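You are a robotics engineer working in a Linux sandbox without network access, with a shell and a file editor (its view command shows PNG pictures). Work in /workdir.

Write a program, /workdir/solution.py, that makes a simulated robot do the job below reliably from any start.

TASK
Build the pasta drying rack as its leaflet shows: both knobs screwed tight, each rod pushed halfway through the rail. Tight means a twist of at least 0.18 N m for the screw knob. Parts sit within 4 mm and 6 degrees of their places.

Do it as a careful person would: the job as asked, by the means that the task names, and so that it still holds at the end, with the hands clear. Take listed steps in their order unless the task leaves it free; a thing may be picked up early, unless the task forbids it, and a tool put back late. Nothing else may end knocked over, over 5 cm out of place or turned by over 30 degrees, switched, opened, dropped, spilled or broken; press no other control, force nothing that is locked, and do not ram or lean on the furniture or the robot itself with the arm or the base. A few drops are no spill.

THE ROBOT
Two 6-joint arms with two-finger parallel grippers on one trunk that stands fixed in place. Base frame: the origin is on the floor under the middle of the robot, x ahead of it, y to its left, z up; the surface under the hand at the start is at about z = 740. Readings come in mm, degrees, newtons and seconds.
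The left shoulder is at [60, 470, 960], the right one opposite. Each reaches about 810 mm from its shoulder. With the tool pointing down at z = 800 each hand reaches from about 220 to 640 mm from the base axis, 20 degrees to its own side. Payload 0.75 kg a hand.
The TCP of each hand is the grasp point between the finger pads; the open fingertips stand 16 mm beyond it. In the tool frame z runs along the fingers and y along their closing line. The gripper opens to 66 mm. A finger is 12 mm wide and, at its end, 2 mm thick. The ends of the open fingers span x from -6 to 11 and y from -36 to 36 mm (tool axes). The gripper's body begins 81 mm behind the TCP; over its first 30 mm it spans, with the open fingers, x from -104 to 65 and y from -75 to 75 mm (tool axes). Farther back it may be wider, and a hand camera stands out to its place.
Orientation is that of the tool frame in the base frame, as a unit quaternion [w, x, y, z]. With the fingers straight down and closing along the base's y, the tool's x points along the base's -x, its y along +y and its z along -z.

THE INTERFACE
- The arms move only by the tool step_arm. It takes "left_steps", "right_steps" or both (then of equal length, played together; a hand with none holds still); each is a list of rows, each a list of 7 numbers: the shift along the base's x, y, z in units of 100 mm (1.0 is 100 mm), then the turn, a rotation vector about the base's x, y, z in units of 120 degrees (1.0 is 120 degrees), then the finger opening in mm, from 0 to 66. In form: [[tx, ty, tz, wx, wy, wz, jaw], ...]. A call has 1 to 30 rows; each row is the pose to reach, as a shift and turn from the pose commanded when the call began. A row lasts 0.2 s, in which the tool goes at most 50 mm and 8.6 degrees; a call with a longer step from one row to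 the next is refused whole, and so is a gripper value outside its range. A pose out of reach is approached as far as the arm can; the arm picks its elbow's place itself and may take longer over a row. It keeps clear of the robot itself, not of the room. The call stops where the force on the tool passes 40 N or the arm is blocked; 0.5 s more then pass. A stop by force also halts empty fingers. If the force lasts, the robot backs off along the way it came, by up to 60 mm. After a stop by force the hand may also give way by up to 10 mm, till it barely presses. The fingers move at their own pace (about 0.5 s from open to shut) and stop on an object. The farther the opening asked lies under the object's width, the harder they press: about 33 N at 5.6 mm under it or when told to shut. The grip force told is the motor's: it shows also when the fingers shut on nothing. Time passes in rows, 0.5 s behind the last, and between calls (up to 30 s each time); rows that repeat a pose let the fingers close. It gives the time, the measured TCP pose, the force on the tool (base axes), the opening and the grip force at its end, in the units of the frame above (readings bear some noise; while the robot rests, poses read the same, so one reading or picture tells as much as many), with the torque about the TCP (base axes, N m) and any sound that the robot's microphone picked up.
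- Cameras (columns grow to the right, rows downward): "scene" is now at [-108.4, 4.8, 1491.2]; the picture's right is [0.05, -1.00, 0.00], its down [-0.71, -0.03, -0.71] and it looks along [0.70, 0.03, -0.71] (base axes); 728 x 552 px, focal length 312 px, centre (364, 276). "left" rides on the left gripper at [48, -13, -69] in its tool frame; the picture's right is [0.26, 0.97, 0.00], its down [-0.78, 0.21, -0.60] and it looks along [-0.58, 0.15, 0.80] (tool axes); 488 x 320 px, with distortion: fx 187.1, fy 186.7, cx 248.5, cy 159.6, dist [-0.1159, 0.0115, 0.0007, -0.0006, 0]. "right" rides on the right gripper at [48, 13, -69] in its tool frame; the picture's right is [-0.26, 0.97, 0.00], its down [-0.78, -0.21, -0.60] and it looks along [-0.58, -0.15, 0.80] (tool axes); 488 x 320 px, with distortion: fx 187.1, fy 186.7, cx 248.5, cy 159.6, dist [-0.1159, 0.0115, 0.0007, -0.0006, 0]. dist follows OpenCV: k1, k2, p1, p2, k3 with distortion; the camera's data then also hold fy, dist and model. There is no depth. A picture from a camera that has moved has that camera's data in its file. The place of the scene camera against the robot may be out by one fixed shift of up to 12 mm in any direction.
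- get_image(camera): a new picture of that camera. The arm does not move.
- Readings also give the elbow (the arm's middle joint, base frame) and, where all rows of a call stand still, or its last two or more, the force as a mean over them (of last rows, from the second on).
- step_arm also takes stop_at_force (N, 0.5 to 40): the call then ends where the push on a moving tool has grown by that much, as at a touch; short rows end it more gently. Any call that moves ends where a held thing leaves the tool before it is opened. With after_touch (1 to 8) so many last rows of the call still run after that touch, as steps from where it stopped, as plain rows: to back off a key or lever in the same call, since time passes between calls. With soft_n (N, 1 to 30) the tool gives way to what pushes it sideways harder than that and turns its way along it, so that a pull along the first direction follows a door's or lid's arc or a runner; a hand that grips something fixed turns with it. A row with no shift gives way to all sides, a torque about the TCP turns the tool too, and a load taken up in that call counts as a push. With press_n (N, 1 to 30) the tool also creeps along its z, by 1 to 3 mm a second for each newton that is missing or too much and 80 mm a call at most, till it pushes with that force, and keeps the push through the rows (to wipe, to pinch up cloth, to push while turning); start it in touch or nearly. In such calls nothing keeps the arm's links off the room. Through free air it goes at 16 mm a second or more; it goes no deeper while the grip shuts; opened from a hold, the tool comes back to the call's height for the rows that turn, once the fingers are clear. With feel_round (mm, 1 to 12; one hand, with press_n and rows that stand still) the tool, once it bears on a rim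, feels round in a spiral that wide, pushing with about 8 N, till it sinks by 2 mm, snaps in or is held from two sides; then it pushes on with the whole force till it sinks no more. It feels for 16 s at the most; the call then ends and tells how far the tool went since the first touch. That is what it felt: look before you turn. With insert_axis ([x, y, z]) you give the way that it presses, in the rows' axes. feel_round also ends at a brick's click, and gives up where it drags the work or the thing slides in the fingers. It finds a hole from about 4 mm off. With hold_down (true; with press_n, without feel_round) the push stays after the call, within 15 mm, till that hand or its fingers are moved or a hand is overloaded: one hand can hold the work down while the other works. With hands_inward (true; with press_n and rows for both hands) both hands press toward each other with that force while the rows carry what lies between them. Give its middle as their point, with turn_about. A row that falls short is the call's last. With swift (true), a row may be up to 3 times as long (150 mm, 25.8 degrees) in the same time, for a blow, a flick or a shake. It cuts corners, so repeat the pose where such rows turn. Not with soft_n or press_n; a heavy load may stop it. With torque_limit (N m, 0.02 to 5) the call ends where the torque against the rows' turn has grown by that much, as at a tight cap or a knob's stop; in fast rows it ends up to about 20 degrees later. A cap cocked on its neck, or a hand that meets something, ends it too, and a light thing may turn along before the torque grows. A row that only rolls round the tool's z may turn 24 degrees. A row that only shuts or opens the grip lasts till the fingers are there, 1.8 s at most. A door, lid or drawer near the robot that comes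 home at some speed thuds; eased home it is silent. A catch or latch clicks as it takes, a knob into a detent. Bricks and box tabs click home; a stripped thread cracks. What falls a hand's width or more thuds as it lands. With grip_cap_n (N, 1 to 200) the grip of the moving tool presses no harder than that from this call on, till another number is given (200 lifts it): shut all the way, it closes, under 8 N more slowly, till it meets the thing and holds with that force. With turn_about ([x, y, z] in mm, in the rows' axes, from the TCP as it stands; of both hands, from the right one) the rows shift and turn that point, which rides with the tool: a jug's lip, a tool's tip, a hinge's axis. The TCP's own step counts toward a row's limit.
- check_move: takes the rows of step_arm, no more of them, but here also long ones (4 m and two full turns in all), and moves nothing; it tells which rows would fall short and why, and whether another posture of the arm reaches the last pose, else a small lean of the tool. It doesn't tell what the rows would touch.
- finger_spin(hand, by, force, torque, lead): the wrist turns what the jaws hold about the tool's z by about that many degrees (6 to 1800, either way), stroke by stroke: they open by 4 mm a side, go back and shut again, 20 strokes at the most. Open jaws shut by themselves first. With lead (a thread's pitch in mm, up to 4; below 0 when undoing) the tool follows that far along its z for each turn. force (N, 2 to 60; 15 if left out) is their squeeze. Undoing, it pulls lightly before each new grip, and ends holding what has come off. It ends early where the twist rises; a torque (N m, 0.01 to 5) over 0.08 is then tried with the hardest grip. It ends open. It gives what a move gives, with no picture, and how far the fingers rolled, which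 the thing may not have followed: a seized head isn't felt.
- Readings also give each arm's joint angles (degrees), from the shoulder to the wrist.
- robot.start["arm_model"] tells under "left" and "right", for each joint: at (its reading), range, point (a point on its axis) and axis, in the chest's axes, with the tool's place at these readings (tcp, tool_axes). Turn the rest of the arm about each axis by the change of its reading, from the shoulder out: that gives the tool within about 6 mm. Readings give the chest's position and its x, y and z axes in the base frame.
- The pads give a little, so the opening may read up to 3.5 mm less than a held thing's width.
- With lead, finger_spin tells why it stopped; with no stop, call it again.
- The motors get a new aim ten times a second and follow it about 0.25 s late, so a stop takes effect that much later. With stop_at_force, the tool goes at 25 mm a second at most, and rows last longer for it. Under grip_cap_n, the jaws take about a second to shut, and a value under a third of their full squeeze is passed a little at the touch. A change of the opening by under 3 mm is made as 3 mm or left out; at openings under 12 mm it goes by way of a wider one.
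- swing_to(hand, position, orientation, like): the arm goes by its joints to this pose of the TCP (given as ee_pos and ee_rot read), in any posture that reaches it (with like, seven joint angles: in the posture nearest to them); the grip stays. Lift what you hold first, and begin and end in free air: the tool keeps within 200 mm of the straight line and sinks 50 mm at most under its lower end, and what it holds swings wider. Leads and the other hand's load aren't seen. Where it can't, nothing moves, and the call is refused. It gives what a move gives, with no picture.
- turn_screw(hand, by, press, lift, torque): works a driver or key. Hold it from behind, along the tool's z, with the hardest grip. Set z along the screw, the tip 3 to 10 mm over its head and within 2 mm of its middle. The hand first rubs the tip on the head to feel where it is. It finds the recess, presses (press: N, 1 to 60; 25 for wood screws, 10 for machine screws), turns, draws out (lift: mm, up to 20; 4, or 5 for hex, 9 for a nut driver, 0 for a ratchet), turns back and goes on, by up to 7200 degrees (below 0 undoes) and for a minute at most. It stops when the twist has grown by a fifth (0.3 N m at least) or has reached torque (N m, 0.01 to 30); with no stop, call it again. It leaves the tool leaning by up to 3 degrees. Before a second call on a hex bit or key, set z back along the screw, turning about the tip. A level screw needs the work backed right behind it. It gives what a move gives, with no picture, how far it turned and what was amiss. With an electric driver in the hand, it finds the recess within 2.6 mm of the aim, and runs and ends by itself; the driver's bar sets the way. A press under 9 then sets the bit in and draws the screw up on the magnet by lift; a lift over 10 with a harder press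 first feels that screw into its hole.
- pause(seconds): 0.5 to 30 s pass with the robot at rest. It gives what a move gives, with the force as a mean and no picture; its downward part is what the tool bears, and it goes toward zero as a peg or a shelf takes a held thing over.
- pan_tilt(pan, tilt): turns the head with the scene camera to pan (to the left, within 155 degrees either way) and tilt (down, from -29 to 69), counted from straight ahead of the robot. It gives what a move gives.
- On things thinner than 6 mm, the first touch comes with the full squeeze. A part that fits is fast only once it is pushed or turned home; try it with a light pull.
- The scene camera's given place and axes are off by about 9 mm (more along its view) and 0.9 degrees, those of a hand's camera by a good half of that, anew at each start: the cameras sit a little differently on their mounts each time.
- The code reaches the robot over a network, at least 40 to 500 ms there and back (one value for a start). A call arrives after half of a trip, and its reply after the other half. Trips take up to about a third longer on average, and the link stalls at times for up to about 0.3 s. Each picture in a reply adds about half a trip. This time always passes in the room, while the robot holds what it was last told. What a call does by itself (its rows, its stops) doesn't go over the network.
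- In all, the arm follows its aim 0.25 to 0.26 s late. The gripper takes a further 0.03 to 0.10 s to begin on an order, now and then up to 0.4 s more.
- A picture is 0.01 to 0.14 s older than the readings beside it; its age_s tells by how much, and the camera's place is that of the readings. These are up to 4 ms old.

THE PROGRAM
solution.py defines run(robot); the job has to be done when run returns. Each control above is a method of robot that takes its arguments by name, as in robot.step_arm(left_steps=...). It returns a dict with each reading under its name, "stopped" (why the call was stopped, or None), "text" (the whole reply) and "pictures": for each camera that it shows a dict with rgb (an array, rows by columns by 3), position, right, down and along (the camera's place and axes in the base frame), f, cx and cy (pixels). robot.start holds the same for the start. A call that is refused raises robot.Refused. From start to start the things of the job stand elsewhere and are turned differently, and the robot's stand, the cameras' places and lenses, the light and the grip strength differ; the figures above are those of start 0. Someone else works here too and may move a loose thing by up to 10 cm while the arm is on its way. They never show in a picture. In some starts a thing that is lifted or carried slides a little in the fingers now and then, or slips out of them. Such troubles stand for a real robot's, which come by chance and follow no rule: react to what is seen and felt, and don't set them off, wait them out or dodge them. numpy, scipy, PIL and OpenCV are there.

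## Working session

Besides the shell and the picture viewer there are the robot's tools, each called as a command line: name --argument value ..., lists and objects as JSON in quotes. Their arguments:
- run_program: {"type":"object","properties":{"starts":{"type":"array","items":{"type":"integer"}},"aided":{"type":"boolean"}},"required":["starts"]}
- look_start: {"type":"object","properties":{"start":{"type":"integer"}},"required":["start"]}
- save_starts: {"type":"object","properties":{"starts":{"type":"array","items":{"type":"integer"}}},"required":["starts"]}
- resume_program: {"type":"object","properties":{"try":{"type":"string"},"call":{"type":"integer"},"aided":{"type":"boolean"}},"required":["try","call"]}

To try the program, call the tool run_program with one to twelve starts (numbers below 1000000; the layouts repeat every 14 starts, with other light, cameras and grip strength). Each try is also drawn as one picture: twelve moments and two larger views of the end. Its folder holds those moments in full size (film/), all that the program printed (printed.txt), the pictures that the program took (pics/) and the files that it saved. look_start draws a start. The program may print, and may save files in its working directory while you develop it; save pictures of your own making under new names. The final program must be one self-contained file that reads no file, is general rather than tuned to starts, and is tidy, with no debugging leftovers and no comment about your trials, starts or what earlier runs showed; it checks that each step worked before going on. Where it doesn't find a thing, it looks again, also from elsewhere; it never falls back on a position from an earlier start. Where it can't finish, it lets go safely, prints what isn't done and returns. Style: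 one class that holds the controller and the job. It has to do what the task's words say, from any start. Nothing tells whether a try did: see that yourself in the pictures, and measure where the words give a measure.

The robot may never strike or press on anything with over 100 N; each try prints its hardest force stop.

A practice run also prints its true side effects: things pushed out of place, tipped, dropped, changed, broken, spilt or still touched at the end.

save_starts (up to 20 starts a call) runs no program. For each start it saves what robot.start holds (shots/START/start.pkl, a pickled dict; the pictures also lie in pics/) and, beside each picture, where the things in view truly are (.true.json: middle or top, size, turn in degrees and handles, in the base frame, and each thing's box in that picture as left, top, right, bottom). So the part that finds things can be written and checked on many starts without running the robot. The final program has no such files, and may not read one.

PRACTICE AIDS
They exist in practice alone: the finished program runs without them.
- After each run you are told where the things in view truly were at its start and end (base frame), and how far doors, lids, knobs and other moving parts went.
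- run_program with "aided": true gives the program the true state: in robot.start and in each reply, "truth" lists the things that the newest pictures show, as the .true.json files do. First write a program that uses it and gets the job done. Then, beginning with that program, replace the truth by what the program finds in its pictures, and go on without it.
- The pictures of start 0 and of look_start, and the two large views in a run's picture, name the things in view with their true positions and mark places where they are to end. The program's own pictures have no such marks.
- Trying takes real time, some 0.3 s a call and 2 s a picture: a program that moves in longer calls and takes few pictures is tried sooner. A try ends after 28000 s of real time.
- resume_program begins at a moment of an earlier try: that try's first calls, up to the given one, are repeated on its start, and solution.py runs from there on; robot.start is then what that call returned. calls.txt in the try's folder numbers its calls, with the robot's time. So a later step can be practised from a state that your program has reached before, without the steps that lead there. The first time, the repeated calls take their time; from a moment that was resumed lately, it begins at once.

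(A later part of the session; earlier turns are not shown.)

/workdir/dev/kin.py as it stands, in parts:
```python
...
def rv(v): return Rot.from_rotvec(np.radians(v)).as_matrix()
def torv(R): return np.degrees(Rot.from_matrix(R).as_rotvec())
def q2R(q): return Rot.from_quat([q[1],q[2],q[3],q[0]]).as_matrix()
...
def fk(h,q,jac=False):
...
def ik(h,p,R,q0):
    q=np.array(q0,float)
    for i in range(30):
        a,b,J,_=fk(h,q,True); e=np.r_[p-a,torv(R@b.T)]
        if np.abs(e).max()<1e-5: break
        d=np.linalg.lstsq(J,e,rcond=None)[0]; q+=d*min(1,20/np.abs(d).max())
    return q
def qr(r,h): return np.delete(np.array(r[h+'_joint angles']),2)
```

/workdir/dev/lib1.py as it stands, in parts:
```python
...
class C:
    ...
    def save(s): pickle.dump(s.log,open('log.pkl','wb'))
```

View /workdir/dev/m.png

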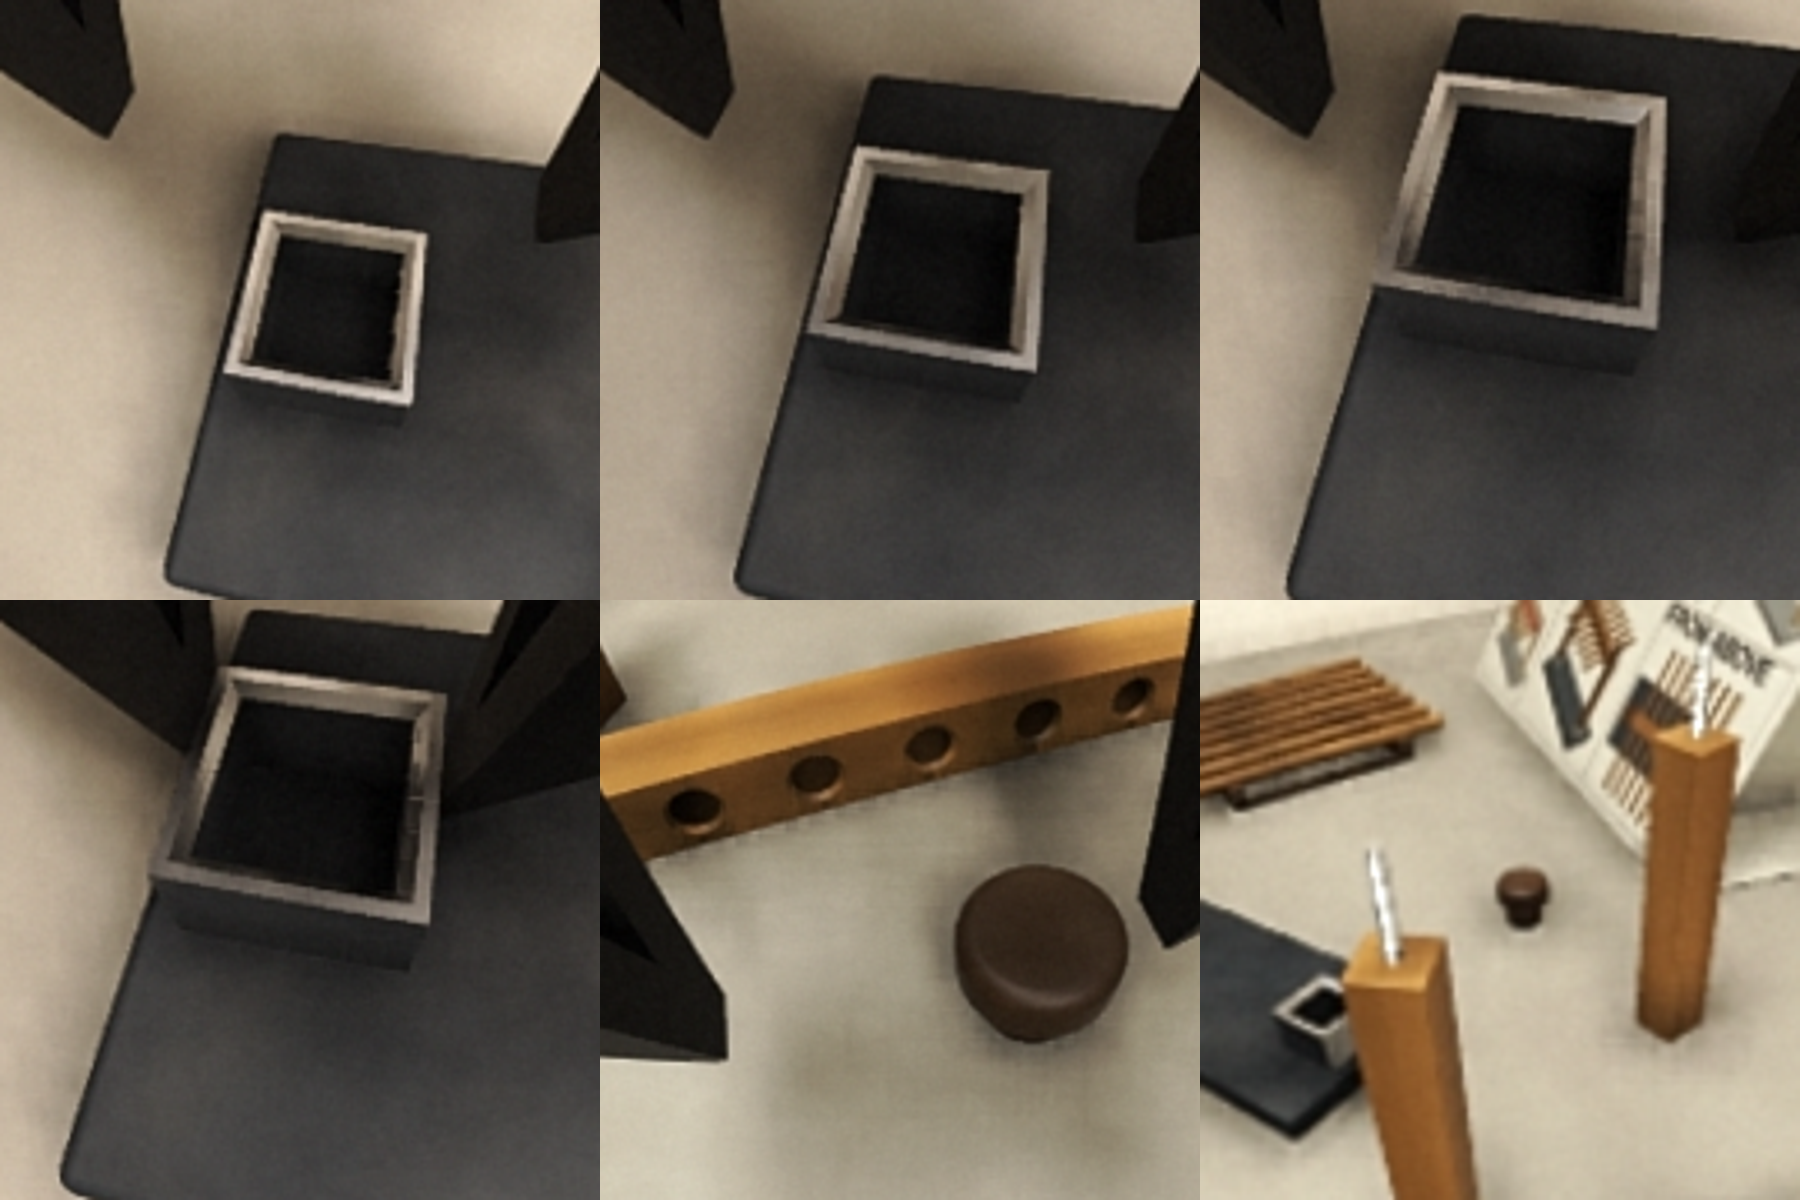

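```bash
cd /workdir/dev; cat > proto.py <<'E'
import numpy as np, cv2, pickle
from kin import *
from scipy.ndimage import map_coordinates
np.set_printoptions(suppress=True,linewidth=200,precision=2)
def H(R,p):
    T=np.eye(4);T[:3,:3]=R;T[:3,3]=p;return T
def camT(pic):
    R=np.array([pic['right'],pic['down'],pic['along']]).T
    u,_,v=np.linalg.svd(R); return H(u@v,pic['position'])
def proj(pic,Xc):
    z=np.maximum(Xc[...,2],1e-3); x=Xc[...,0]/z; y=Xc[...,1]/z
    if 'dist' in pic:
        k1,k2,p1,p2,k3=pic['dist']; r=np.minimum(x*x+y*y,9); g=1+k1*r+k2*r*r+k3*r**3
        x,y=x*g+2*p1*x*y+p2*(r+2*x*x), y*g+p1*(r+2*y*y)+2*p2*x*y
    return np.stack([pic['f']*x+pic['cx']-.5,pic.get('fy',pic['f'])*y+pic['cy']-.5],-1)
def box_edges(c,h,mat,step=3,skip_bottom=False,tag=0):
    out=[];c=np.array(c,float);h=np.array(h,float);E=np.eye(3)
    for a in range(3):
        b,d=(a+1)%3,(a+2)%3
        n=max(2,int((2*h[a]-4)/step)); t=np.linspace(-h[a]+2.5,h[a]-2.5,n)
        for sb in(-1,1):
            for sd in(-1,1):
                n1,n2=E[b]*sb,E[d]*sd
                low=min(n1[2],n2[2])<0
                if skip_bottom and low: continue
                P=c+t[:,None]*E[a]+n1*h[b]+n2*h[d]
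                out.append(np.c_[P,np.tile(np.r_[E[a],n1,n2,mat,tag+(1 if low else 2 if a==2 else 0)],(n,1))])
    return np.vstack(out)
G=dict(slab=16,sock=130,col=18,colz=40,post=150,pw=13,rl=148,rw=13,rh=24,bl=155,bw=55)
def models(G):
    M={}
    e=[box_edges([0,0,G['slab']/2],[G['bl'],G['bw'],G['slab']/2],1,tag=10)]
    B=[([0,0,G['slab']/2],[G['bl'],G['bw'],G['slab']/2])]
    for s in(-1,1):
        c=[s*G['sock'],0,(G['slab']+G['colz'])/2];h=[G['col'],G['col'],(G['colz']-G['slab'])/2]
        x=box_edges(c,h,2,skip_bottom=True,tag=20); x=x[x[:,13]==20]; e.append(x); B.append((c,h))
    M['slate base']=(np.vstack(e),B)
    c=[0,0,G['post']/2];h=[G['pw'],G['pw'],G['post']/2]; M['square post']=(box_edges(c,h,0,tag=30),[(c,h)])
    c=[0,0,G['rh']/2];h=[G['rl'],G['rw'],G['rh']/2]; M['drilled rail']=(box_edges(c,h,0,tag=40),[(c,h)])
    return M
def norm_img(rgb):
    im=rgb.astype(np.float32); v=im.mean(2); w=np.median(im[v>np.percentile(v,60)],axis=0)
    return im/w
def wood(c): return np.clip(((c[...,0]-c[...,2])/(c[...,0]+c[...,2]+.08)-.2)/.1,0,1)*np.clip((c[...,0]-.2)/.08,0,1)
def samples(pic,Tc,objs,M):
    out=[]
    for k,(name,T) in enumerate(objs):
        e=M[name][0]; R=T[:3,:3]; P=e[:,:3]@R.T+T[:3,3]; v=Tc[:3,3]-P; v/=np.linalg.norm(v,axis=1)[:,None]
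        n1=e[:,6:9]@R.T;n2=e[:,9:12]@R.T; a=(n1*v).sum(1); b=(n2*v).sum(1)
        sil=(a>0)!=(b>0)
        ok=np.where(e[:,12]==2,a+b>0,sil&(np.maximum(a,b)>.12))
        ok&=(e[:,12]!=2)|((np.where(n1[:,2]>.5,a,b))>.2)
        for name2,T2 in objs:
            for c,h in M[name2][1]:
                o=(P-T2[:3,3])@T2[:3,:3]-c; d=v@T2[:3,:3]; d=np.where(np.abs(d)<1e-9,1e-9,d)
                hh=np.array(h)+(-.3 if T2 is T else 3)
                t1=(-hh-o)/d;t2=(hh-o)/d; lo=np.minimum(t1,t2).max(1); hi=np.maximum(t1,t2).min(1)
                ok&=~((hi>lo)&(hi>1))
        Xc=(P-Tc[:3,3])@Tc[:3,:3]; uv=proj(pic,Xc)
        t=proj(pic,Xc+.1*(e[:,3:6]@R.T)@Tc[:3,:3])-uv; L=np.linalg.norm(t,axis=1); n=np.c_[t[:,1],-t[:,0]]/np.maximum(L,1e-9)[:,None]
        o=np.where((e[:,12]==2)[:,None],np.where(n1[:,2:3]>.5,n2,n1),n1+n2)
        o=proj(pic,Xc+.1*o@Tc[:3,:3])-uv; n*=np.sign((n*o).sum(1))[:,None]
        hh,ww=pic['rgb'].shape[:2]
        ok&=(Xc[:,2]>20)&(uv[:,0]>4)&(uv[:,0]<ww-5)&(uv[:,1]>4)&(uv[:,1]<hh-5)&(np.hypot(Xc[:,0],Xc[:,1])<2.2*Xc[:,2])
        if 'mask' in pic:
            ok[ok]=~pic['mask'][uv[ok,1].round().astype(int),uv[ok,0].round().astype(int)]
        i=np.nonzero(ok)[0]
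        out.append(np.c_[P[i],uv[i],n[i],e[i,12],e[i,13],np.minimum(1,L[i]*10),np.full(len(i),k),i])
    return np.vstack(out)
def cands(pic,S,L):
    im=pic['im']; s=np.arange(-L-3,L+3.01,.5); uv=S[:,3:5];n=S[:,5:7];t=np.c_[-n[:,1],n[:,0]]
    pr=0
    for k in(-1,0,1):
        q=(uv[:,None]+s[None,:,None]*n[:,None]+k*t[:,None]).astype(np.float32)
        pr=pr+cv2.remap(im,q[...,0],q[...,1],cv2.INTER_CUBIC,borderMode=cv2.BORDER_REPLICATE)/3
    d=pr[:,4:]-pr[:,:-4]; d=d[:,2:-2]; inn=pr[:,1:-7]; out=pr[:,7:-1]; s=s[4:-4]
    mag=np.linalg.norm(d,axis=2); m=S[:,7:8]; db=d.mean(2)
    okc=np.where(m==0,(wood(inn)>.5)&(wood(out)<.5),np.where(m==1,(inn.mean(2)<.45)&(wood(inn)<.5)&(db>.12)&(wood(out)<.5),(db<-.08)&(wood(inn)<.5)&(out.mean(2)<.45)))
    a,b,c=mag[:,:-2],mag[:,1:-1],mag[:,2:]
    pk=(b>a)&(b>=c)&(b>.12)&okc[:,1:-1]
    pos=s[1:-1]+.25*(a-c)/np.minimum(a-2*b+c,-1e-6)
    pos=np.where(pk,pos,1e3); i=np.argsort(np.abs(pos),axis=1)[:,:4]
    return np.take_along_axis(pos,i,1)
def expm(d): return H(rv(d[3:]),d[:3])
def fitcam(pic,Tc,objs,M,sig=(6,3),Ls=(22,10,5,3,2),rng=np.random.default_rng(0)):
    P0=np.diag([sig[0]]*3+[sig[1]]*3)**2.; T0=Tc.copy(); x=np.zeros(6)
    for it,L in enumerate(Ls):
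        S=samples(pic,Tc,objs,M)
        if len(S)<10: return Tc,S,np.zeros(len(S)),np.zeros(len(S)),P0
        c=cands(pic,S,L)
        def f(x):
            T=T0@expm(x); return ((proj(pic,(S[:,:3]-T[:3,3])@T[:3,:3])-S[:,3:5])*S[:,5:7]).sum(1)
        J=np.array([(f(x+e*.01))/.01 for e in np.eye(6)]).T
        d=np.zeros(6)
        if it==0 and L>8:
            hyp=rng.multivariate_normal(np.zeros(6),P0,1500); u=hyp@J.T
            sc=(np.exp(-np.abs(u[:,:,None]-c[None]).min(2)**2/18)*S[:,9]).sum(1); d=hyp[sc.argmax()]
        for k in range(8):
            r=c-(J@d)[:,None]; r=np.take_along_axis(r,np.abs(r).argmin(1)[:,None],1)[:,0]
            cc=max(1.2,L*.4*.8**k); w=np.clip(1-(r/cc)**2,0,1)**2*S[:,9]/.5**2
            A=J.T@(w[:,None]*J)+np.linalg.inv(P0); d=d+np.linalg.solve(A,J.T@(w*r)-np.linalg.solve(P0,x+d))
        x=x+d; Tc=T0@expm(x)
    return Tc,S,r,w,np.linalg.inv(A)
def draw(pic,S,w,z=2):
    im=cv2.resize(pic['rgb'],None,fx=z,fy=z,interpolation=cv2.INTER_CUBIC)
    for s,k in zip(S,w): cv2.circle(im,(int((s[3]+.5)*z),int((s[4]+.5)*z)),1,(0,255,0) if k>0 else (255,0,0),-1)
    return im
def grid(ims,cols,path):
    from PIL import Image
    h=max(i.shape[0] for i in ims);w=max(i.shape[1] for i in ims)
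    W=np.zeros((h*((len(ims)+cols-1)//cols),w*cols,3),np.uint8)
    for k,i in enumerate(ims): W[k//cols*h:k//cols*h+i.shape[0],k%cols*w:k%cols*w+i.shape[1]]=i
    Image.fromarray(W).save(path)
def truth_objs(s):
    import json
    return [(t['name'],H(rv([0,0,t['yaw']]),[*t['centre'][:2],740])) for t in json.load(open(f'../shots/{s%14}/pics/000_scene.true.json'))['things'] if t['name'] in('slate base','square post','drilled rail')]
E
cat > t4.py <<'E'
from proto import *
M=models(G);res={}
for s in(0,7,11):
    log=pickle.load(open(f'../runs/005_start{s}/log.pkl','rb')); objs=truth_objs(s); ims=[]
    masks={}
    for h in('left','right'):
        mx=np.max([l['pic']['rgb'].mean(2) for l in log[:32] if l['cam']==h],axis=0)
        masks[h]=cv2.dilate((mx<110).astype(np.uint8),np.ones((7,7)))>0
    for l in log[:33]:
        pic=l['pic']; pic['im']=norm_img(pic['rgb'])
        if l['cam']!='scene': pic['mask']=masks[l['cam']]
        T0=camT(pic); T,S,r,w,P=fitcam(pic,T0,objs,M)
        l['T']=T;l['P']=P
        ims.append(draw(pic,S,w,1))
        if s==0: print(l['cam'],(T[:3,3]-T0[:3,3]).round(1),torv(T[:3,:3]@T0[:3,:3].T).round(1),len(S),'inl %.2f'%(w>0).mean(),'rms %.2f'%np.sqrt((r[w>0]**2).mean()),np.sqrt(np.diag(P)))
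    grid(ims[:32:2],4,f'g{s}.png'); res[s]=log[:33]
pickle.dump(res,open('cal.pkl','wb'))
E
python3 t4.py
```

```text
left [-7.3  0.7 -9.1] [ 3.8  0.2 -2.9] 325 inl 0.74 rms 0.26 [1.7  1.03 0.5  0.18 0.23 0.09]
left [ 9.4 12.8 -3.3] [ 3.1  0.9 -3.7] 770 inl 0.74 rms 0.30 [0.59 0.43 0.27 0.06 0.1  0.09]
left [ 4.8  7.1 11.3] [ 1.8 -0.4 -4. ] 584 inl 0.65 rms 0.44 [1.69 2.13 1.09 0.21 0.21 0.16]
left [18.3  4.7  4.8] [ 0.7  1.3 -4.5] 471 inl 0.75 rms 0.32 [2.23 2.58 1.25 0.25 0.23 0.2 ]
left [4.4 9.8 0. ] [ 2.   2.3 -3.3] 368 inl 0.85 rms 0.37 [0.41 0.81 0.25 0.16 0.07 0.03]
left [ 7.9 11.  -0.7] [ 2.7  1.6 -3.6] 548 inl 0.74 rms 0.35 [0.46 0.27 0.14 0.06 0.11 0.04]
left [ 4.6  8.8 -2.2] [ 2.8  1.4 -3.3] 450 inl 0.90 rms 0.29 [1.12 1.16 0.38 0.17 0.16 0.06]
left [11.6  8.7 -0.9] [ 2.5  1.5 -3.9] 415 inl 0.67 rms 0.23 [0.47 0.48 0.25 0.09 0.11 0.08]
left [6.7 9.8 1.6] [ 3.2  1.3 -3.1] 535 inl 0.85 rms 0.26 [0.93 1.23 0.64 0.16 0.13 0.07]
left [12.4 11.4 -0.5] [ 3.6  0.8 -3.3] 645 inl 0.69 rms 0.26 [0.4  0.25 0.13 0.05 0.09 0.06]
left [ 6.   9.  -1.9] [ 3.4  1.1 -2.9] 555 inl 0.85 rms 0.38 [0.65 0.86 0.23 0.13 0.1  0.05]
left [10.5  9.5  3. ] [ 3.5  0.8 -3.8] 456 inl 0.69 rms 0.33 [0.76 0.81 0.73 0.13 0.12 0.11]
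left [ 0.3  4.6 -4.5] [ 2.7  1.4 -3.2] 452 inl 0.76 rms 0.26 [0.71 0.6  0.33 0.1  0.08 0.06]
left [ 3.5 10.4 -3. ] [ 1.7  1.2 -4.1] 535 inl 0.76 rms 0.27 [0.4  0.46 0.13 0.09 0.09 0.05]
left [11.2  7.5  2.5] [ 2.5  0.8 -4.5] 498 inl 0.73 rms 0.30 [0.82 0.61 0.33 0.1  0.13 0.12]
left [12.2 10.3  3.7] [ 3.   0.9 -4.2] 421 inl 0.71 rms 0.33 [1.46 1.16 1.09 0.16 0.19 0.18]
right [ -0.4   6.4 -12.9] [ 1.8  1.6 -3.3] 393 inl 0.89 rms 0.39 [1.99 2.32 0.71 0.26 0.2  0.14]
right [ 6.2  6.4 -9.7] [ 0.9  1.1 -3.7] 581 inl 0.81 rms 0.42 [0.69 0.56 0.29 0.09 0.09 0.05]
right [-1.3 11.8 -1.4] [-0.2  1.9 -3.2] 582 inl 0.93 rms 0.34 [0.98 1.05 0.89 0.11 0.13 0.1 ]
right [-0.2 11.7 -0.5] [-0.2  2.  -3.2] 539 inl 0.91 rms 0.35 [1.03 1.05 0.87 0.11 0.15 0.09]
right [ 3.8  8.4 -8.9] [ 1.   1.2 -3.7] 561 inl 0.87 rms 0.42 [0.79 0.66 0.41 0.09 0.11 0.05]
right [ 1.5  8.7 -7.8] [-0.   1.9 -3.5] 495 inl 0.87 rms 0.41 [0.46 0.57 0.24 0.08 0.06 0.1 ]
right [  4.3   3.6 -11.4] [ 0.9  1.9 -3.3] 379 inl 0.95 rms 0.40 [1.03 1.06 0.35 0.14 0.13 0.07]
right [ 1.1 10.7 -5.7] [ 1.   1.9 -3.6] 618 inl 0.97 rms 0.40 [0.58 0.61 0.33 0.08 0.07 0.07]
right [-0.6  9.3 -7.5] [-0.1  1.4 -3.5] 472 inl 0.95 rms 0.40 [0.34 0.43 0.23 0.06 0.05 0.07]
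right [ -0.7  -0.1 -12.6] [ 1.   1.2 -3.4] 483 inl 0.86 rms 0.36 [1.01 1.68 0.4  0.22 0.13 0.1 ]
right [ 0.1 10.  -7.2] [ 0.2  1.4 -3.7] 570 inl 0.94 rms 0.41 [0.39 0.43 0.25 0.06 0.05 0.06]
right [ 3.5  5.2 -9.7] [ 0.6  1.5 -3.5] 480 inl 0.84 rms 0.41 [0.84 1.17 0.4  0.16 0.1  0.08]
right [ 4.8  7.8 -8.7] [ 0.6  1.3 -3.5] 684 inl 0.84 rms 0.36 [0.76 0.66 0.39 0.09 0.09 0.06]
right [  5.7   5.2 -10.2] [ 0.9  0.8 -3.6] 496 inl 0.77 rms 0.42 [0.65 0.58 0.26 0.1  0.09 0.05]
right [0.1 8.7 0.3] [ 1.   2.2 -3.8] 510 inl 0.74 rms 0.22 [1.24 1.17 0.83 0.16 0.13 0.07]
right [10.  -4.7 -6.6] [ 1.2  1.8 -3.4] 693 inl 0.80 rms 0.32 [0.76 0.87 0.28 0.11 0.11 0.05]
scene [-9.7 -2.7  7.2] [-0.   0.2  0.1] 758 inl 0.74 rms 0.28 [2.46 3.18 1.24 0.2  0.15 0.08]
```

View /workdir/dev/g0.png

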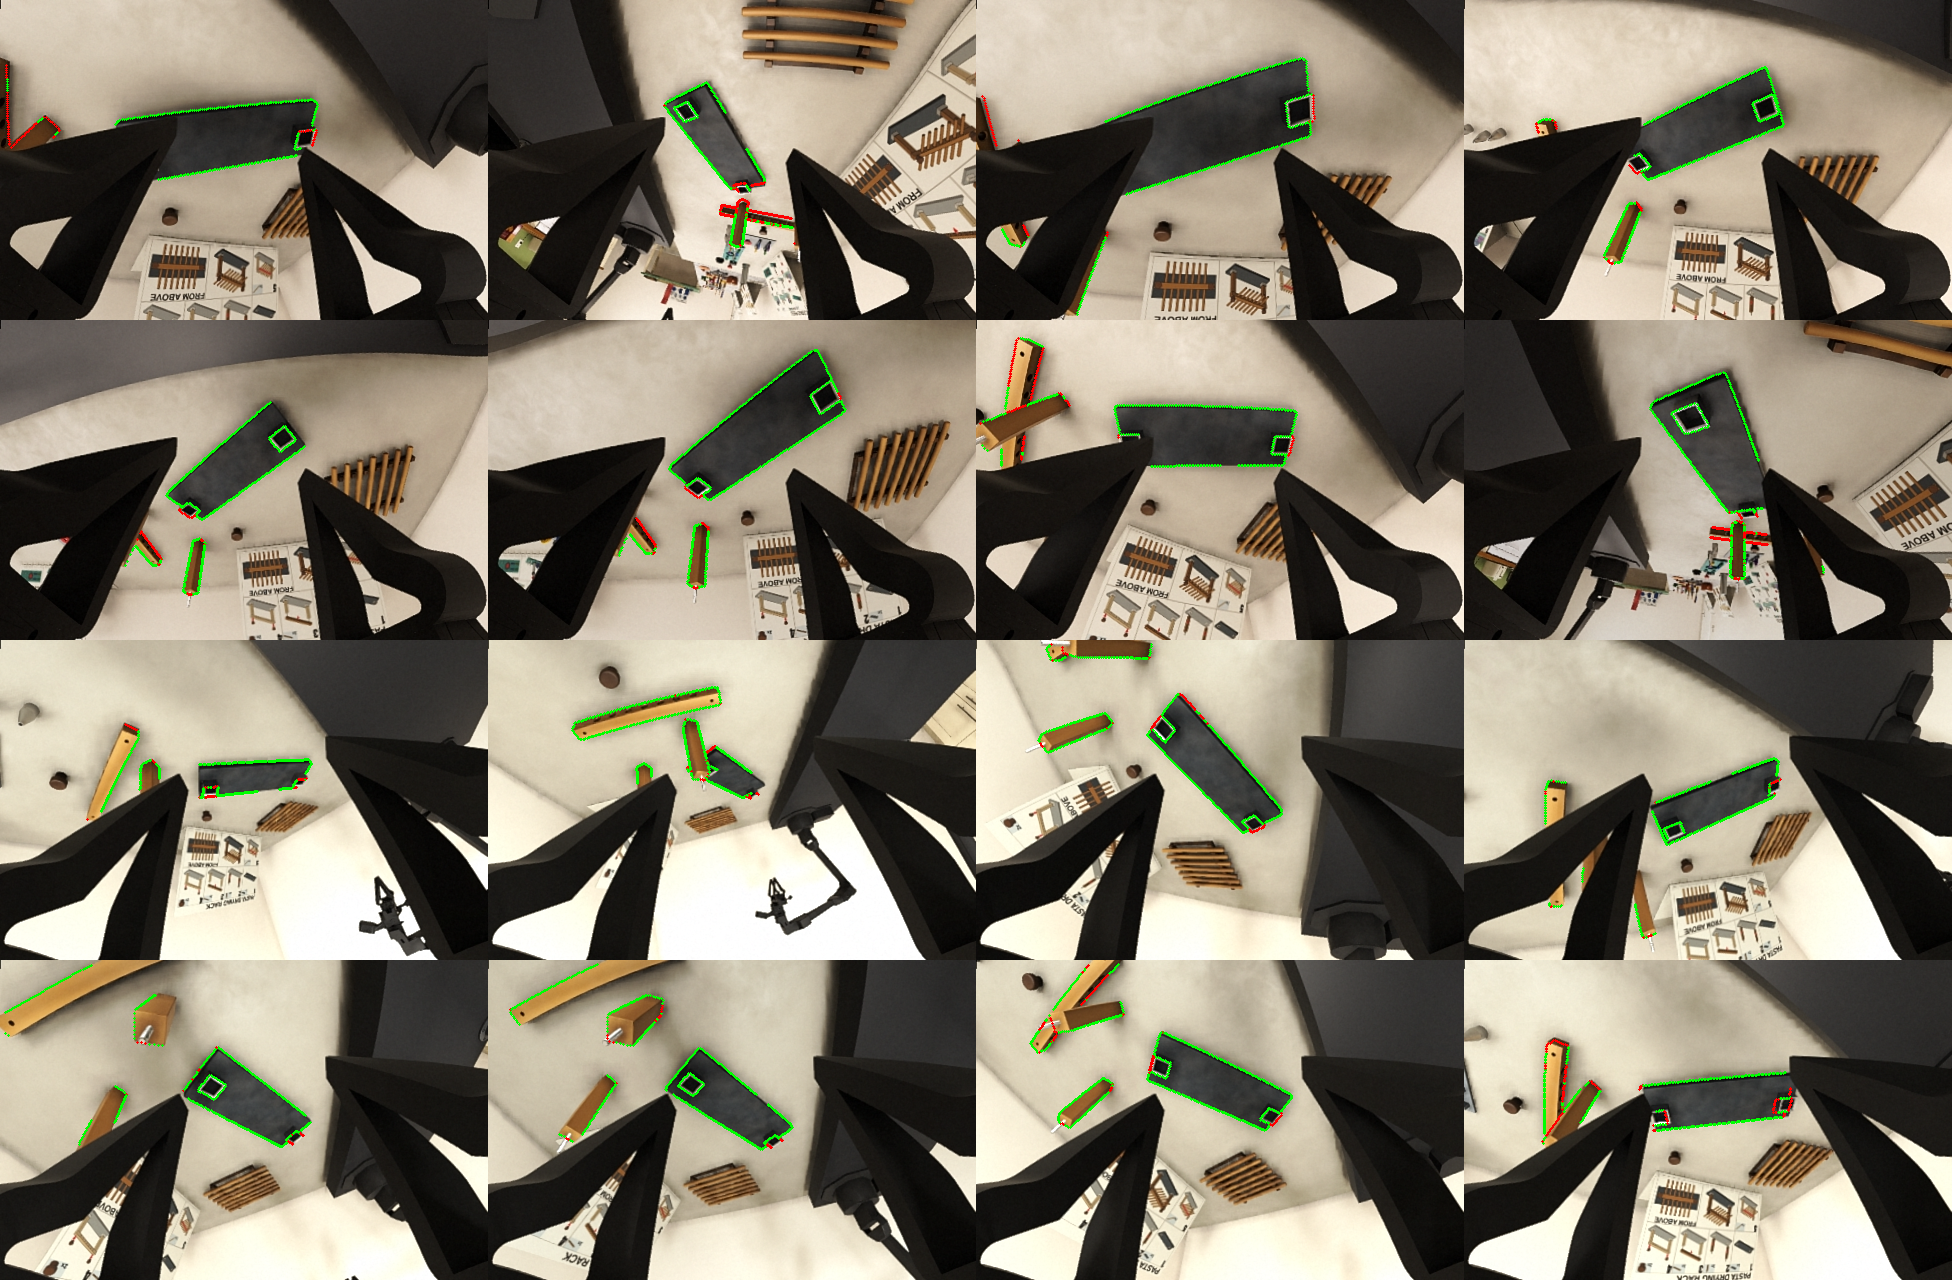

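```bash
cd /workdir/dev; cat > t5.py <<'E'
from proto import *
import proto,scipy.sparse as sp, scipy.sparse.linalg as sla
res=pickle.load(open('cal.pkl','rb'))
keys=['slab','sock','col','colz','post','pw','rl','rw','rh','bl','bw']
G=dict(G)
objs={s:truth_objs(s) for s in res}; O0={s:[T.copy() for n,T in objs[s]] for s in res}
ext=dict(bw0=0.,bs=0.,bc=0.,f=0.,cx=0.,cy=0.,k1=0.)
ek=list(ext)
# keep sample counts fixed
_be=proto.box_edges
def be(c,h,mat,step=3,skip_bottom=False,tag=0):
    h=np.array(h,float); h0={10:[155,55,8],20:[18,18,12],30:[13,13,75],40:[148,13,12]}[tag]
    e=_be([0,0,0],h0,mat,step,skip_bottom,tag); e[:,:3]=e[:,:3]*h/h0+c; return e
proto.box_edges=be
def picx(pic,ext):
    if 'dist' not in pic: return pic
    p=dict(pic); p['f']=pic['f']*(1+ext['f']/100);p['fy']=pic['fy']*(1+ext['f']/100);p['cx']=pic['cx']+ext['cx'];p['cy']=pic['cy']+ext['cy'];p['dist']=pic['dist']+np.array([ext['k1']/100,0,0,0,0]);return p
pics=[(s,l) for s in res for l in res[s]]
ng=len(keys)+len(ek); oi={}
n=ng
for s in res:
    for k in range(len(objs[s])): oi[s,k]=n; n+=3
for it in range(7):
    M=proto.models(G); Md=[proto.models({**G,k:G[k]+.01}) for k in keys]
    A=np.zeros((n+6*len(pics),)*2); b=np.zeros(len(A)); allr=[]
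    for j,(s,l) in enumerate(pics):
        pic=picx(l['pic'],ext); T=l['T']; S=samples(pic,T,objs[s],M); c=cands(pic,S,3 if it>1 else 5)[:,0]
        ok=np.abs(c)<9; S=S[ok];c=c[ok]
        if len(S)<30: continue
        def f(P,T=T,pic=pic): return ((proj(pic,(P-T[:3,3])@T[:3,:3])-S[:,3:5])*S[:,5:7]).sum(1)
        J=np.zeros((len(S),len(A)))
        for a,e in enumerate(np.eye(6)): J[:,n+6*j+a]=f(S[:,:3],T@expm(e*.01))/.01
        for k,(name,To) in enumerate(objs[s]):
            m=S[:,10]==k; idx=S[m,11].astype(int)
            for a in range(len(keys)):
                P=S[:,:3].copy(); P[m]=Md[a][name][0][idx,:3]@To[:3,:3].T+To[:3,3]; J[:,a]+=f(P)/.01
            for a,e in enumerate([[1,0,0],[0,1,0],None]):
                P=S[:,:3].copy(); P[m]+=.01*(np.array(e) if e else np.cross([0,0,np.pi/180],P[m]-To[:3,3])); J[:,oi[s,k]+a]=f(P)/.01
        for a,k in enumerate(ek):
            J[:,len(keys)+a]=(S[:,7]==a) if a<3 else f(S[:,:3],T,picx(l['pic'],{**ext,k:ext[k]+.01}))/.01
        r=c-J[:,len(keys):len(keys)+3]@[ext[k] for k in ek[:3]]
        w=np.clip(1-(r/(1.0 if it>2 else 2.5))**2,0,1)**2*S[:,9]/.4**2
        nz=np.nonzero(np.abs(J).sum(0))[0]; Jn=J[:,nz]
        A[np.ix_(nz,nz)]+=Jn.T@(w[:,None]*Jn); b[nz]+=Jn.T@(w*r); allr.append(np.c_[r,w,S[:,8]])
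    A+=np.eye(len(A))*1e-2
    for k in('bl','rl'): A[keys.index(k),keys.index(k)]+=1e4
    for (s,k),i in oi.items():
        d=np.r_[objs[s][k][1][:2,3]-O0[s][k][:2,3],torv(objs[s][k][1][:3,:3]@O0[s][k][:3,:3].T)[2]]
        A[range(i,i+3),range(i,i+3)]+=10; b[i:i+3]-=10*d
    d=np.linalg.solve(A,b); C=np.linalg.inv(A)
    for a,k in enumerate(keys): G[k]+=d[a]
    for a,k in enumerate(ek): ext[k]+=d[len(keys)+a]
    for (s,k),i in oi.items():
        T=objs[s][k][1]; T[:2,3]+=d[i:i+2]; T[:3,:3]=rv([0,0,d[i+2]])@T[:3,:3]
    for j,(s,l) in enumerate(pics):
        l['T']=l['T']@expm(d[n+6*j:n+6*j+6]); l['P']=C[n+6*j:n+6*j+6,n+6*j:n+6*j+6]
    R=np.vstack(allr); R=R[R[:,1]>0]
    print({k:round(float(v),2) for k,v in {**G,**ext}.items()},len(R),'rms %.3f'%R[:,0].std())
print(np.sqrt(np.diag(C))[:ng])
for t in np.unique(R[:,2]): x=R[R[:,2]==t,0]; print(t,len(x),'%.2f %.2f'%(x.mean(),x.std()))
for (s,k) in oi: print(s,objs[s][k][0],objs[s][k][1][:2,3]-O0[s][k][:2,3],torv(objs[s][k][1][:3,:3]@O0[s][k][:3,:3].T)[2].round(2))
pickle.dump((res,objs),open('cal2.pkl','wb'))
E
python3 t5.py
```

```text
{'slab': 14.64, 'sock': 130.32, 'col': 17.18, 'colz': 37.33, 'post': 147.6, 'pw': 12.63, 'rl': 148.0, 'rw': 13.17, 'rh': 22.62, 'bl': 155.0, 'bw': 54.84, 'bw0': 0.0, 'bs': -0.2, 'bc': 0.53, 'f': -0.31, 'cx': -0.08, 'cy': -0.89, 'k1': -0.04} 44969 rms 0.471
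{'slab': 14.32, 'sock': 130.32, 'col': 17.12, 'colz': 36.94, 'post': 147.14, 'pw': 12.63, 'rl': 147.99, 'rw': 13.19, 'rh': 22.32, 'bl': 155.01, 'bw': 54.83, 'bw0': -0.01, 'bs': -0.21, 'bc': 0.57, 'f': -0.43, 'cx': 0.03, 'cy': -1.13, 'k1': -0.04} 45699 rms 0.383
{'slab': 14.2, 'sock': 130.32, 'col': 17.12, 'colz': 36.83, 'post': 147.02, 'pw': 12.64, 'rl': 147.99, 'rw': 13.2, 'rh': 22.17, 'bl': 155.01, 'bw': 54.82, 'bw0': -0.02, 'bs': -0.2, 'bc': 0.57, 'f': -0.42, 'cx': 0.14, 'cy': -1.17, 'k1': -0.03} 45833 rms 0.375
{'slab': 14.25, 'sock': 130.3, 'col': 17.03, 'colz': 36.86, 'post': 147.34, 'pw': 12.54, 'rl': 147.99, 'rw': 13.09, 'rh': 22.62, 'bl': 155.02, 'bw': 54.82, 'bw0': 0.04, 'bs': -0.21, 'bc': 0.62, 'f': -0.41, 'cx': 0.1, 'cy': -1.14, 'k1': -0.06} 44515 rms 0.204
{'slab': 14.3, 'sock': 130.3, 'col': 17.0, 'colz': 36.9, 'post': 147.48, 'pw': 12.52, 'rl': 147.99, 'rw': 13.06, 'rh': 22.77, 'bl': 155.02, 'bw': 54.82, 'bw0': 0.05, 'bs': -0.22, 'bc': 0.63, 'f': -0.4, 'cx': 0.08, 'cy': -1.12, 'k1': -0.06} 44445 rms 0.195
{'slab': 14.3, 'sock': 130.3, 'col': 17.0, 'colz': 36.9, 'post': 147.53, 'pw': 12.52, 'rl': 147.98, 'rw': 13.05, 'rh': 22.86, 'bl': 155.02, 'bw': 54.83, 'bw0': 0.05, 'bs': -0.22, 'bc': 0.64, 'f': -0.4, 'cx': 0.08, 'cy': -1.08, 'k1': -0.07} 44356 rms 0.193
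{'slab': 14.29, 'sock': 130.31, 'col': 17.0, 'colz': 36.89, 'post': 147.55, 'pw': 12.52, 'rl': 147.98, 'rw': 13.05, 'rh': 22.9, 'bl': 155.03, 'bw': 54.83, 'bw0': 0.05, 'bs': -0.22, 'bc': 0.64, 'f': -0.4, 'cx': 0.08, 'cy': -1.07, 'k1': -0.07} 44379 rms 0.192
[0.12 0.04 0.04 0.08 0.11 0.03 0.01 0.03 0.13 0.01 0.03 0.02 0.02 0.02 0.06 0.12 0.16 0.01]
10.0 13227 0.04 0.17
11.0 7522 -0.05 0.15
12.0 453 -0.27 0.27
20.0 4832 -0.00 0.22
30.0 799 -0.06 0.33
31.0 1020 0.16 0.19
32.0 9636 -0.02 0.18
40.0 4146 -0.02 0.17
41.0 2365 0.03 0.20
42.0 379 -0.16 0.20
0 slate base [-0.15  0.1 ] 0.32
0 square post [ 0.48 -0.  ] 0.11
0 square post [0.07 0.  ] -0.28
0 drilled rail [-0.4 -0.1] 0.1
7 slate base [ 0.78 -0.37] 0.36
7 square post [-0.02  0.34] 0.11
7 square post [-0.5  0.2] -0.3
7 drilled rail [-0.26 -0.18] 0.43
11 slate base [0.08 0.16] -0.08
11 square post [-0.01 -0.13] 0.38
11 square post [0.05 0.11] -0.14
11 drilled rail [-0.12 -0.13] 0.31
```

```bash
cd /workdir/dev; python3 - <<'E'
s=open('proto.py').read()
s=s.replace("        sil=(a>0)!=(b>0)\n","""        sil=(a>0)!=(b>0)
        m=np.cross(e[:,3:6]@R.T,v); m/=np.linalg.norm(m,axis=1)[:,None]; m*=np.sign((m*(n1+n2)).sum(1))[:,None]
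        dP=(m-n1-n2)*(e[:,12:13]!=2)
""")
s=s.replace("        Xc=(P-Tc[:3,3])@Tc[:3,:3]; uv=proj(pic,Xc)\n","        P=P+dP*RAD[name]\n        Xc=(P-Tc[:3,3])@Tc[:3,:3]; uv=proj(pic,Xc)\n")
s=s.replace("np.full(len(i),k),i])","np.full(len(i),k),i,dP[i]])")
s=s.replace("def models(G):","RAD={'slate base':2.,'square post':1.,'drilled rail':1.}\ndef models(G):")
open('proto.py','w').write(s)
s=open('t5.py').read()
s=s.replace("cx=0.,cy=0.,k1=0.)","cx=0.,cy=0.,k1=0.,r0=2.,r1=1.,r2=1.)\nnames=list(RAD)")
s=s.replace("P[m]=Md[a][name][0][idx,:3]@To[:3,:3].T+To[:3,3]","P[m]+=(Md[a][name][0][idx,:3]-M[name][0][idx,:3])@To[:3,:3].T")
s=s.replace("            J[:,len(keys)+a]=(S[:,7]==a)","""            if k[0]=='r':
                m=np.array([objs[s][int(o)][0]==names[int(k[1])] for o in S[:,10]]); J[:,len(keys)+a]=f(S[:,:3]+.01*S[:,12:15]*m[:,None])/.01; continue
            J[:,len(keys)+a]=(S[:,7]==a)""")
s=s.replace("    for (s,k),i in oi.items():\n        T=","    for a in range(3): RAD[names[a]]=ext['r%d'%a]\n    for (s,k),i in oi.items():\n        T=")
open('t5.py','w').write(s)
E
python3 t5.py | tail -24 | head -12
```

```text
{'slab': 18.55, 'sock': 129.86, 'col': 17.04, 'colz': 38.81, 'post': 149.3, 'pw': 12.94, 'rl': 147.98, 'rw': 13.15, 'rh': 23.67, 'bl': 155.04, 'bw': 55.21, 'bw0': -0.1, 'bs': -0.09, 'bc': 0.59, 'f': -0.11, 'cx': -0.21, 'cy': -0.29, 'k1': -0.04, 'r0': 5.57, 'r1': 0.9, 'r2': -0.22} 44256 rms 0.171
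[0.19 0.04 0.04 0.1  0.14 0.05 0.01 0.04 0.2  0.01 0.03 0.02 0.02 0.02 0.06 0.12 0.16 0.01 0.19 0.15 0.2 ]
10.0 13288 0.01 0.15
11.0 7457 -0.02 0.15
12.0 460 0.12 0.20
20.0 4825 -0.00 0.20
30.0 813 -0.07 0.31
31.0 1003 0.06 0.18
32.0 9615 -0.00 0.17
40.0 4103 -0.01 0.17
41.0 2312 -0.01 0.17
42.0 380 -0.10 0.17
```

```bash
cd /workdir/dev; python3 - <<'E'
s=open('t5.py').read()
s=s.replace("    for k in('bl','rl'): A[keys.index(k),keys.index(k)]+=1e4\n","""    for k in('bl','rl','bw','rw','rh','post','pw','sock'): A[keys.index(k),keys.index(k)]+=1e8
    for k in('f','cx','cy','k1'): A[len(keys)+ek.index(k),len(keys)+ek.index(k)]+=1e8
""").replace("range(7)","range(6)")
open('t5.py','w').write(s)
E
python3 t5.py | tail -24 | head -12
cat > t6.py <<'E'
from proto import *
res,objs=pickle.load(open('cal2.pkl','rb'))
from scipy.optimize import least_squares
def grav(h,q):
    p,R,J,P=fk(h,q,True); tau=np.zeros(6); A=J[3:].T
    # rough link masses (kg) at points
    pts=[(.8,(P[1]+P[2])/2,2),(.7,(P[2]+P[4])/2,3),(.4,P[4]+R[:,2]*35,5),(.6,P[4]+R[:,2]*105+R[:,0]*8,6)]
    for m,c,n in pts:
        for j in range(n): tau[j]+=A[j]@np.cross((c-P[j])/1000,[0,0,-9.81*m])
    return tau
for s in res:
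  for h in('left','right'):
    L=[l for l in res[s] if l['cam']==h]
    for l in L:
        l['p']=np.array(l['r'][h+'_ee_pos']);l['R']=q2R(l['r'][h+'_ee_rot']); l['q']=ik(h,l['p'],l['R'],qr(l['r'],h)); l['Tc']=camT(l['pic']); l['g']=grav(h,l['q'])
        l['mt']=np.linalg.inv(H(l['R'],l['p']))@l['Tc']
    mt=H(Rot.from_matrix([l['mt'][:3,:3] for l in L]).mean().as_matrix(),np.mean([l['mt'][:3,3] for l in L],0))
    if s==0: print(mt.round(4),np.std([l['mt'][:3,3] for l in L],0))
    for l in L:
        T=l['Tc']@np.linalg.inv(mt); l['q']=ik(h,T[:3,3],T[:3,:3],l['q'])
    for mode in('off','off+comp'):
        def rs(x,raw=False):
            o=[]
            for l in L:
                q=l['q']+x[:6]
                if mode!='off': q=q+np.r_[0,x[12:14],x[14:16],0]*l['g']
                p,R=fk(h,q); T=H(R,p)@mt@expm(x[6:12]); D=np.linalg.inv(l['T'])@T
                e=np.r_[D[:3,3],torv(D[:3,:3])]
                Cv=l['P']+np.diag([.5]*3+[.1]*3)**2
                o.append(e if raw else np.linalg.solve(np.linalg.cholesky(Cv),e))
            return np.array(o) if raw else np.r_[np.ravel(o),x[:6]/5,x[6:9]/5,x[9:12]/1,x[12:]/2]
        r=least_squares(rs,np.zeros(16)); print(s,h,mode,r.x,'chi %.2f'%np.sqrt((r.fun**2).mean()),rs(r.x,True).std(0))
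E
python3 t6.py
```

```text
{'slab': 18.61, 'sock': 130.0, 'col': 17.02, 'colz': 38.92, 'post': 150.0, 'pw': 13.0, 'rl': 148.0, 'rw': 13.0, 'rh': 24.0, 'bl': 155.0, 'bw': 55.0, 'bw0': -0.09, 'bs': 0.02, 'bc': 0.6, 'f': -0.0, 'cx': -0.0, 'cy': 0.0, 'k1': -0.0, 'r0': 5.52, 'r1': 1.18, 'r2': -0.39} 44275 rms 0.175
[0.12 0.   0.04 0.07 0.   0.   0.   0.   0.   0.   0.   0.01 0.02 0.02 0.   0.   0.   0.   0.15 0.08 0.1 ]
10.0 13296 0.01 0.16
11.0 7498 -0.03 0.15
12.0 465 0.17 0.22
20.0 4831 -0.00 0.21
30.0 802 -0.12 0.32
31.0 999 0.03 0.17
32.0 9578 -0.00 0.17
40.0 4102 -0.00 0.17
41.0 2332 -0.00 0.18
42.0 372 -0.06 0.19
[[  0.25  -0.78  -0.58  47.69]
 [  0.97   0.2    0.15 -12.84]
 [ -0.    -0.6    0.8  -69.38]
 [  0.     0.     0.     1.  ]] [0.21 0.23 0.22]
0 left off [-0.39  0.88 -0.66 -0.94  2.2  -3.54  4.98 -3.23  1.86  0.22  0.24  0.14  0.    0.    0.    0.  ] chi 1.55 [1.18 2.37 1.44 0.24 0.09 0.09]
0 left off+comp [-0.38  1.68 -1.07 -0.96  1.97 -3.55  5.1  -2.49  0.62  0.14  0.25  0.15 -0.09  0.13 -0.8  -0.79] chi 1.41 [1.19 2.33 1.15 0.27 0.12 0.13]
[[ -0.26  -0.78  -0.58  48.44]
 [  0.97  -0.21  -0.15  12.73]
 [  0.    -0.6    0.8  -68.51]
 [  0.     0.     0.     1.  ]] [0.33 0.36 0.26]
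0 right off [-0.31  0.08  0.07  1.01 -0.24  3.36 -1.71  2.66 12.29  0.38  0.17  0.37  0.    0.    0.    0.  ] chi 0.55 [0.47 0.85 0.32 0.09 0.07 0.04]
0 right off+comp [-0.29 -0.13 -0.65  0.96 -0.29  3.38 -1.79  2.79 12.1   0.39  0.19  0.39  0.03  0.2  -0.26 -0.14] chi 0.50 [0.51 0.76 0.3  0.08 0.06 0.04]
7 left off [ 0.65  0.03  0.25 -0.91 -1.25 -0.23  1.95  1.76 -8.24 -1.19 -0.05 -0.11  0.    0.    0.    0.  ] chi 1.28 [1.44 1.7  0.57 0.25 0.2  0.17]
7 left off+comp [ 0.65 -0.18  0.06 -0.95 -1.2  -0.22  1.94  1.6  -8.03 -1.16 -0.07 -0.13  0.03  0.05 -0.34  0.17] chi 1.26 [1.43 1.68 0.49 0.25 0.2  0.17]
7 right off [ -1.05   0.5   -0.84   1.05   3.24  -1.3  -10.62   5.76   5.37  -0.02   0.11   0.47   0.     0.     0.     0.  ] chi 1.08 [1.32 1.5  0.64 0.12 0.1  0.09]
7 right off+comp [ -1.02   1.03  -1.52   1.     3.26  -1.28 -10.67   5.72   4.85  -0.05   0.1    0.47  -0.05   0.14  -0.25  -0.31] chi 1.01 [1.1  1.47 0.63 0.14 0.12 0.07]
11 left off [ 0.48 -0.07  0.14 -1.68  0.26 -3.16  1.44 -2.12 14.63 -0.51 -0.31 -0.13  0.    0.    0.    0.  ] chi 3.29 [1.42 3.56 1.5  0.69 0.24 0.25]
11 left off+comp [ 0.45  0.04  0.18 -1.52  0.32 -3.22  1.37 -2.07 14.9  -0.57 -0.27 -0.1  -0.02 -0.02  1.83 -0.23] chi 3.22 [1.51 3.63 1.44 0.64 0.25 0.22]
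11 right off [ 0.67  1.12 -1.55 -2.45  2.52  0.5  -0.78 -0.94 -7.26 -0.73 -0.11 -0.02  0.    0.    0.    0.  ] chi 2.36 [1.06 2.76 1.35 0.42 0.18 0.3 ]
11 right off+comp [ 0.51  1.34  6.76 -2.27  2.24  0.34  0.12 -0.36 -7.04 -0.68 -0.24 -0.17 -0.07 -2.   -0.11  1.3 ] chi 2.19 [1.05 2.64 1.19 0.38 0.13 0.24]
```

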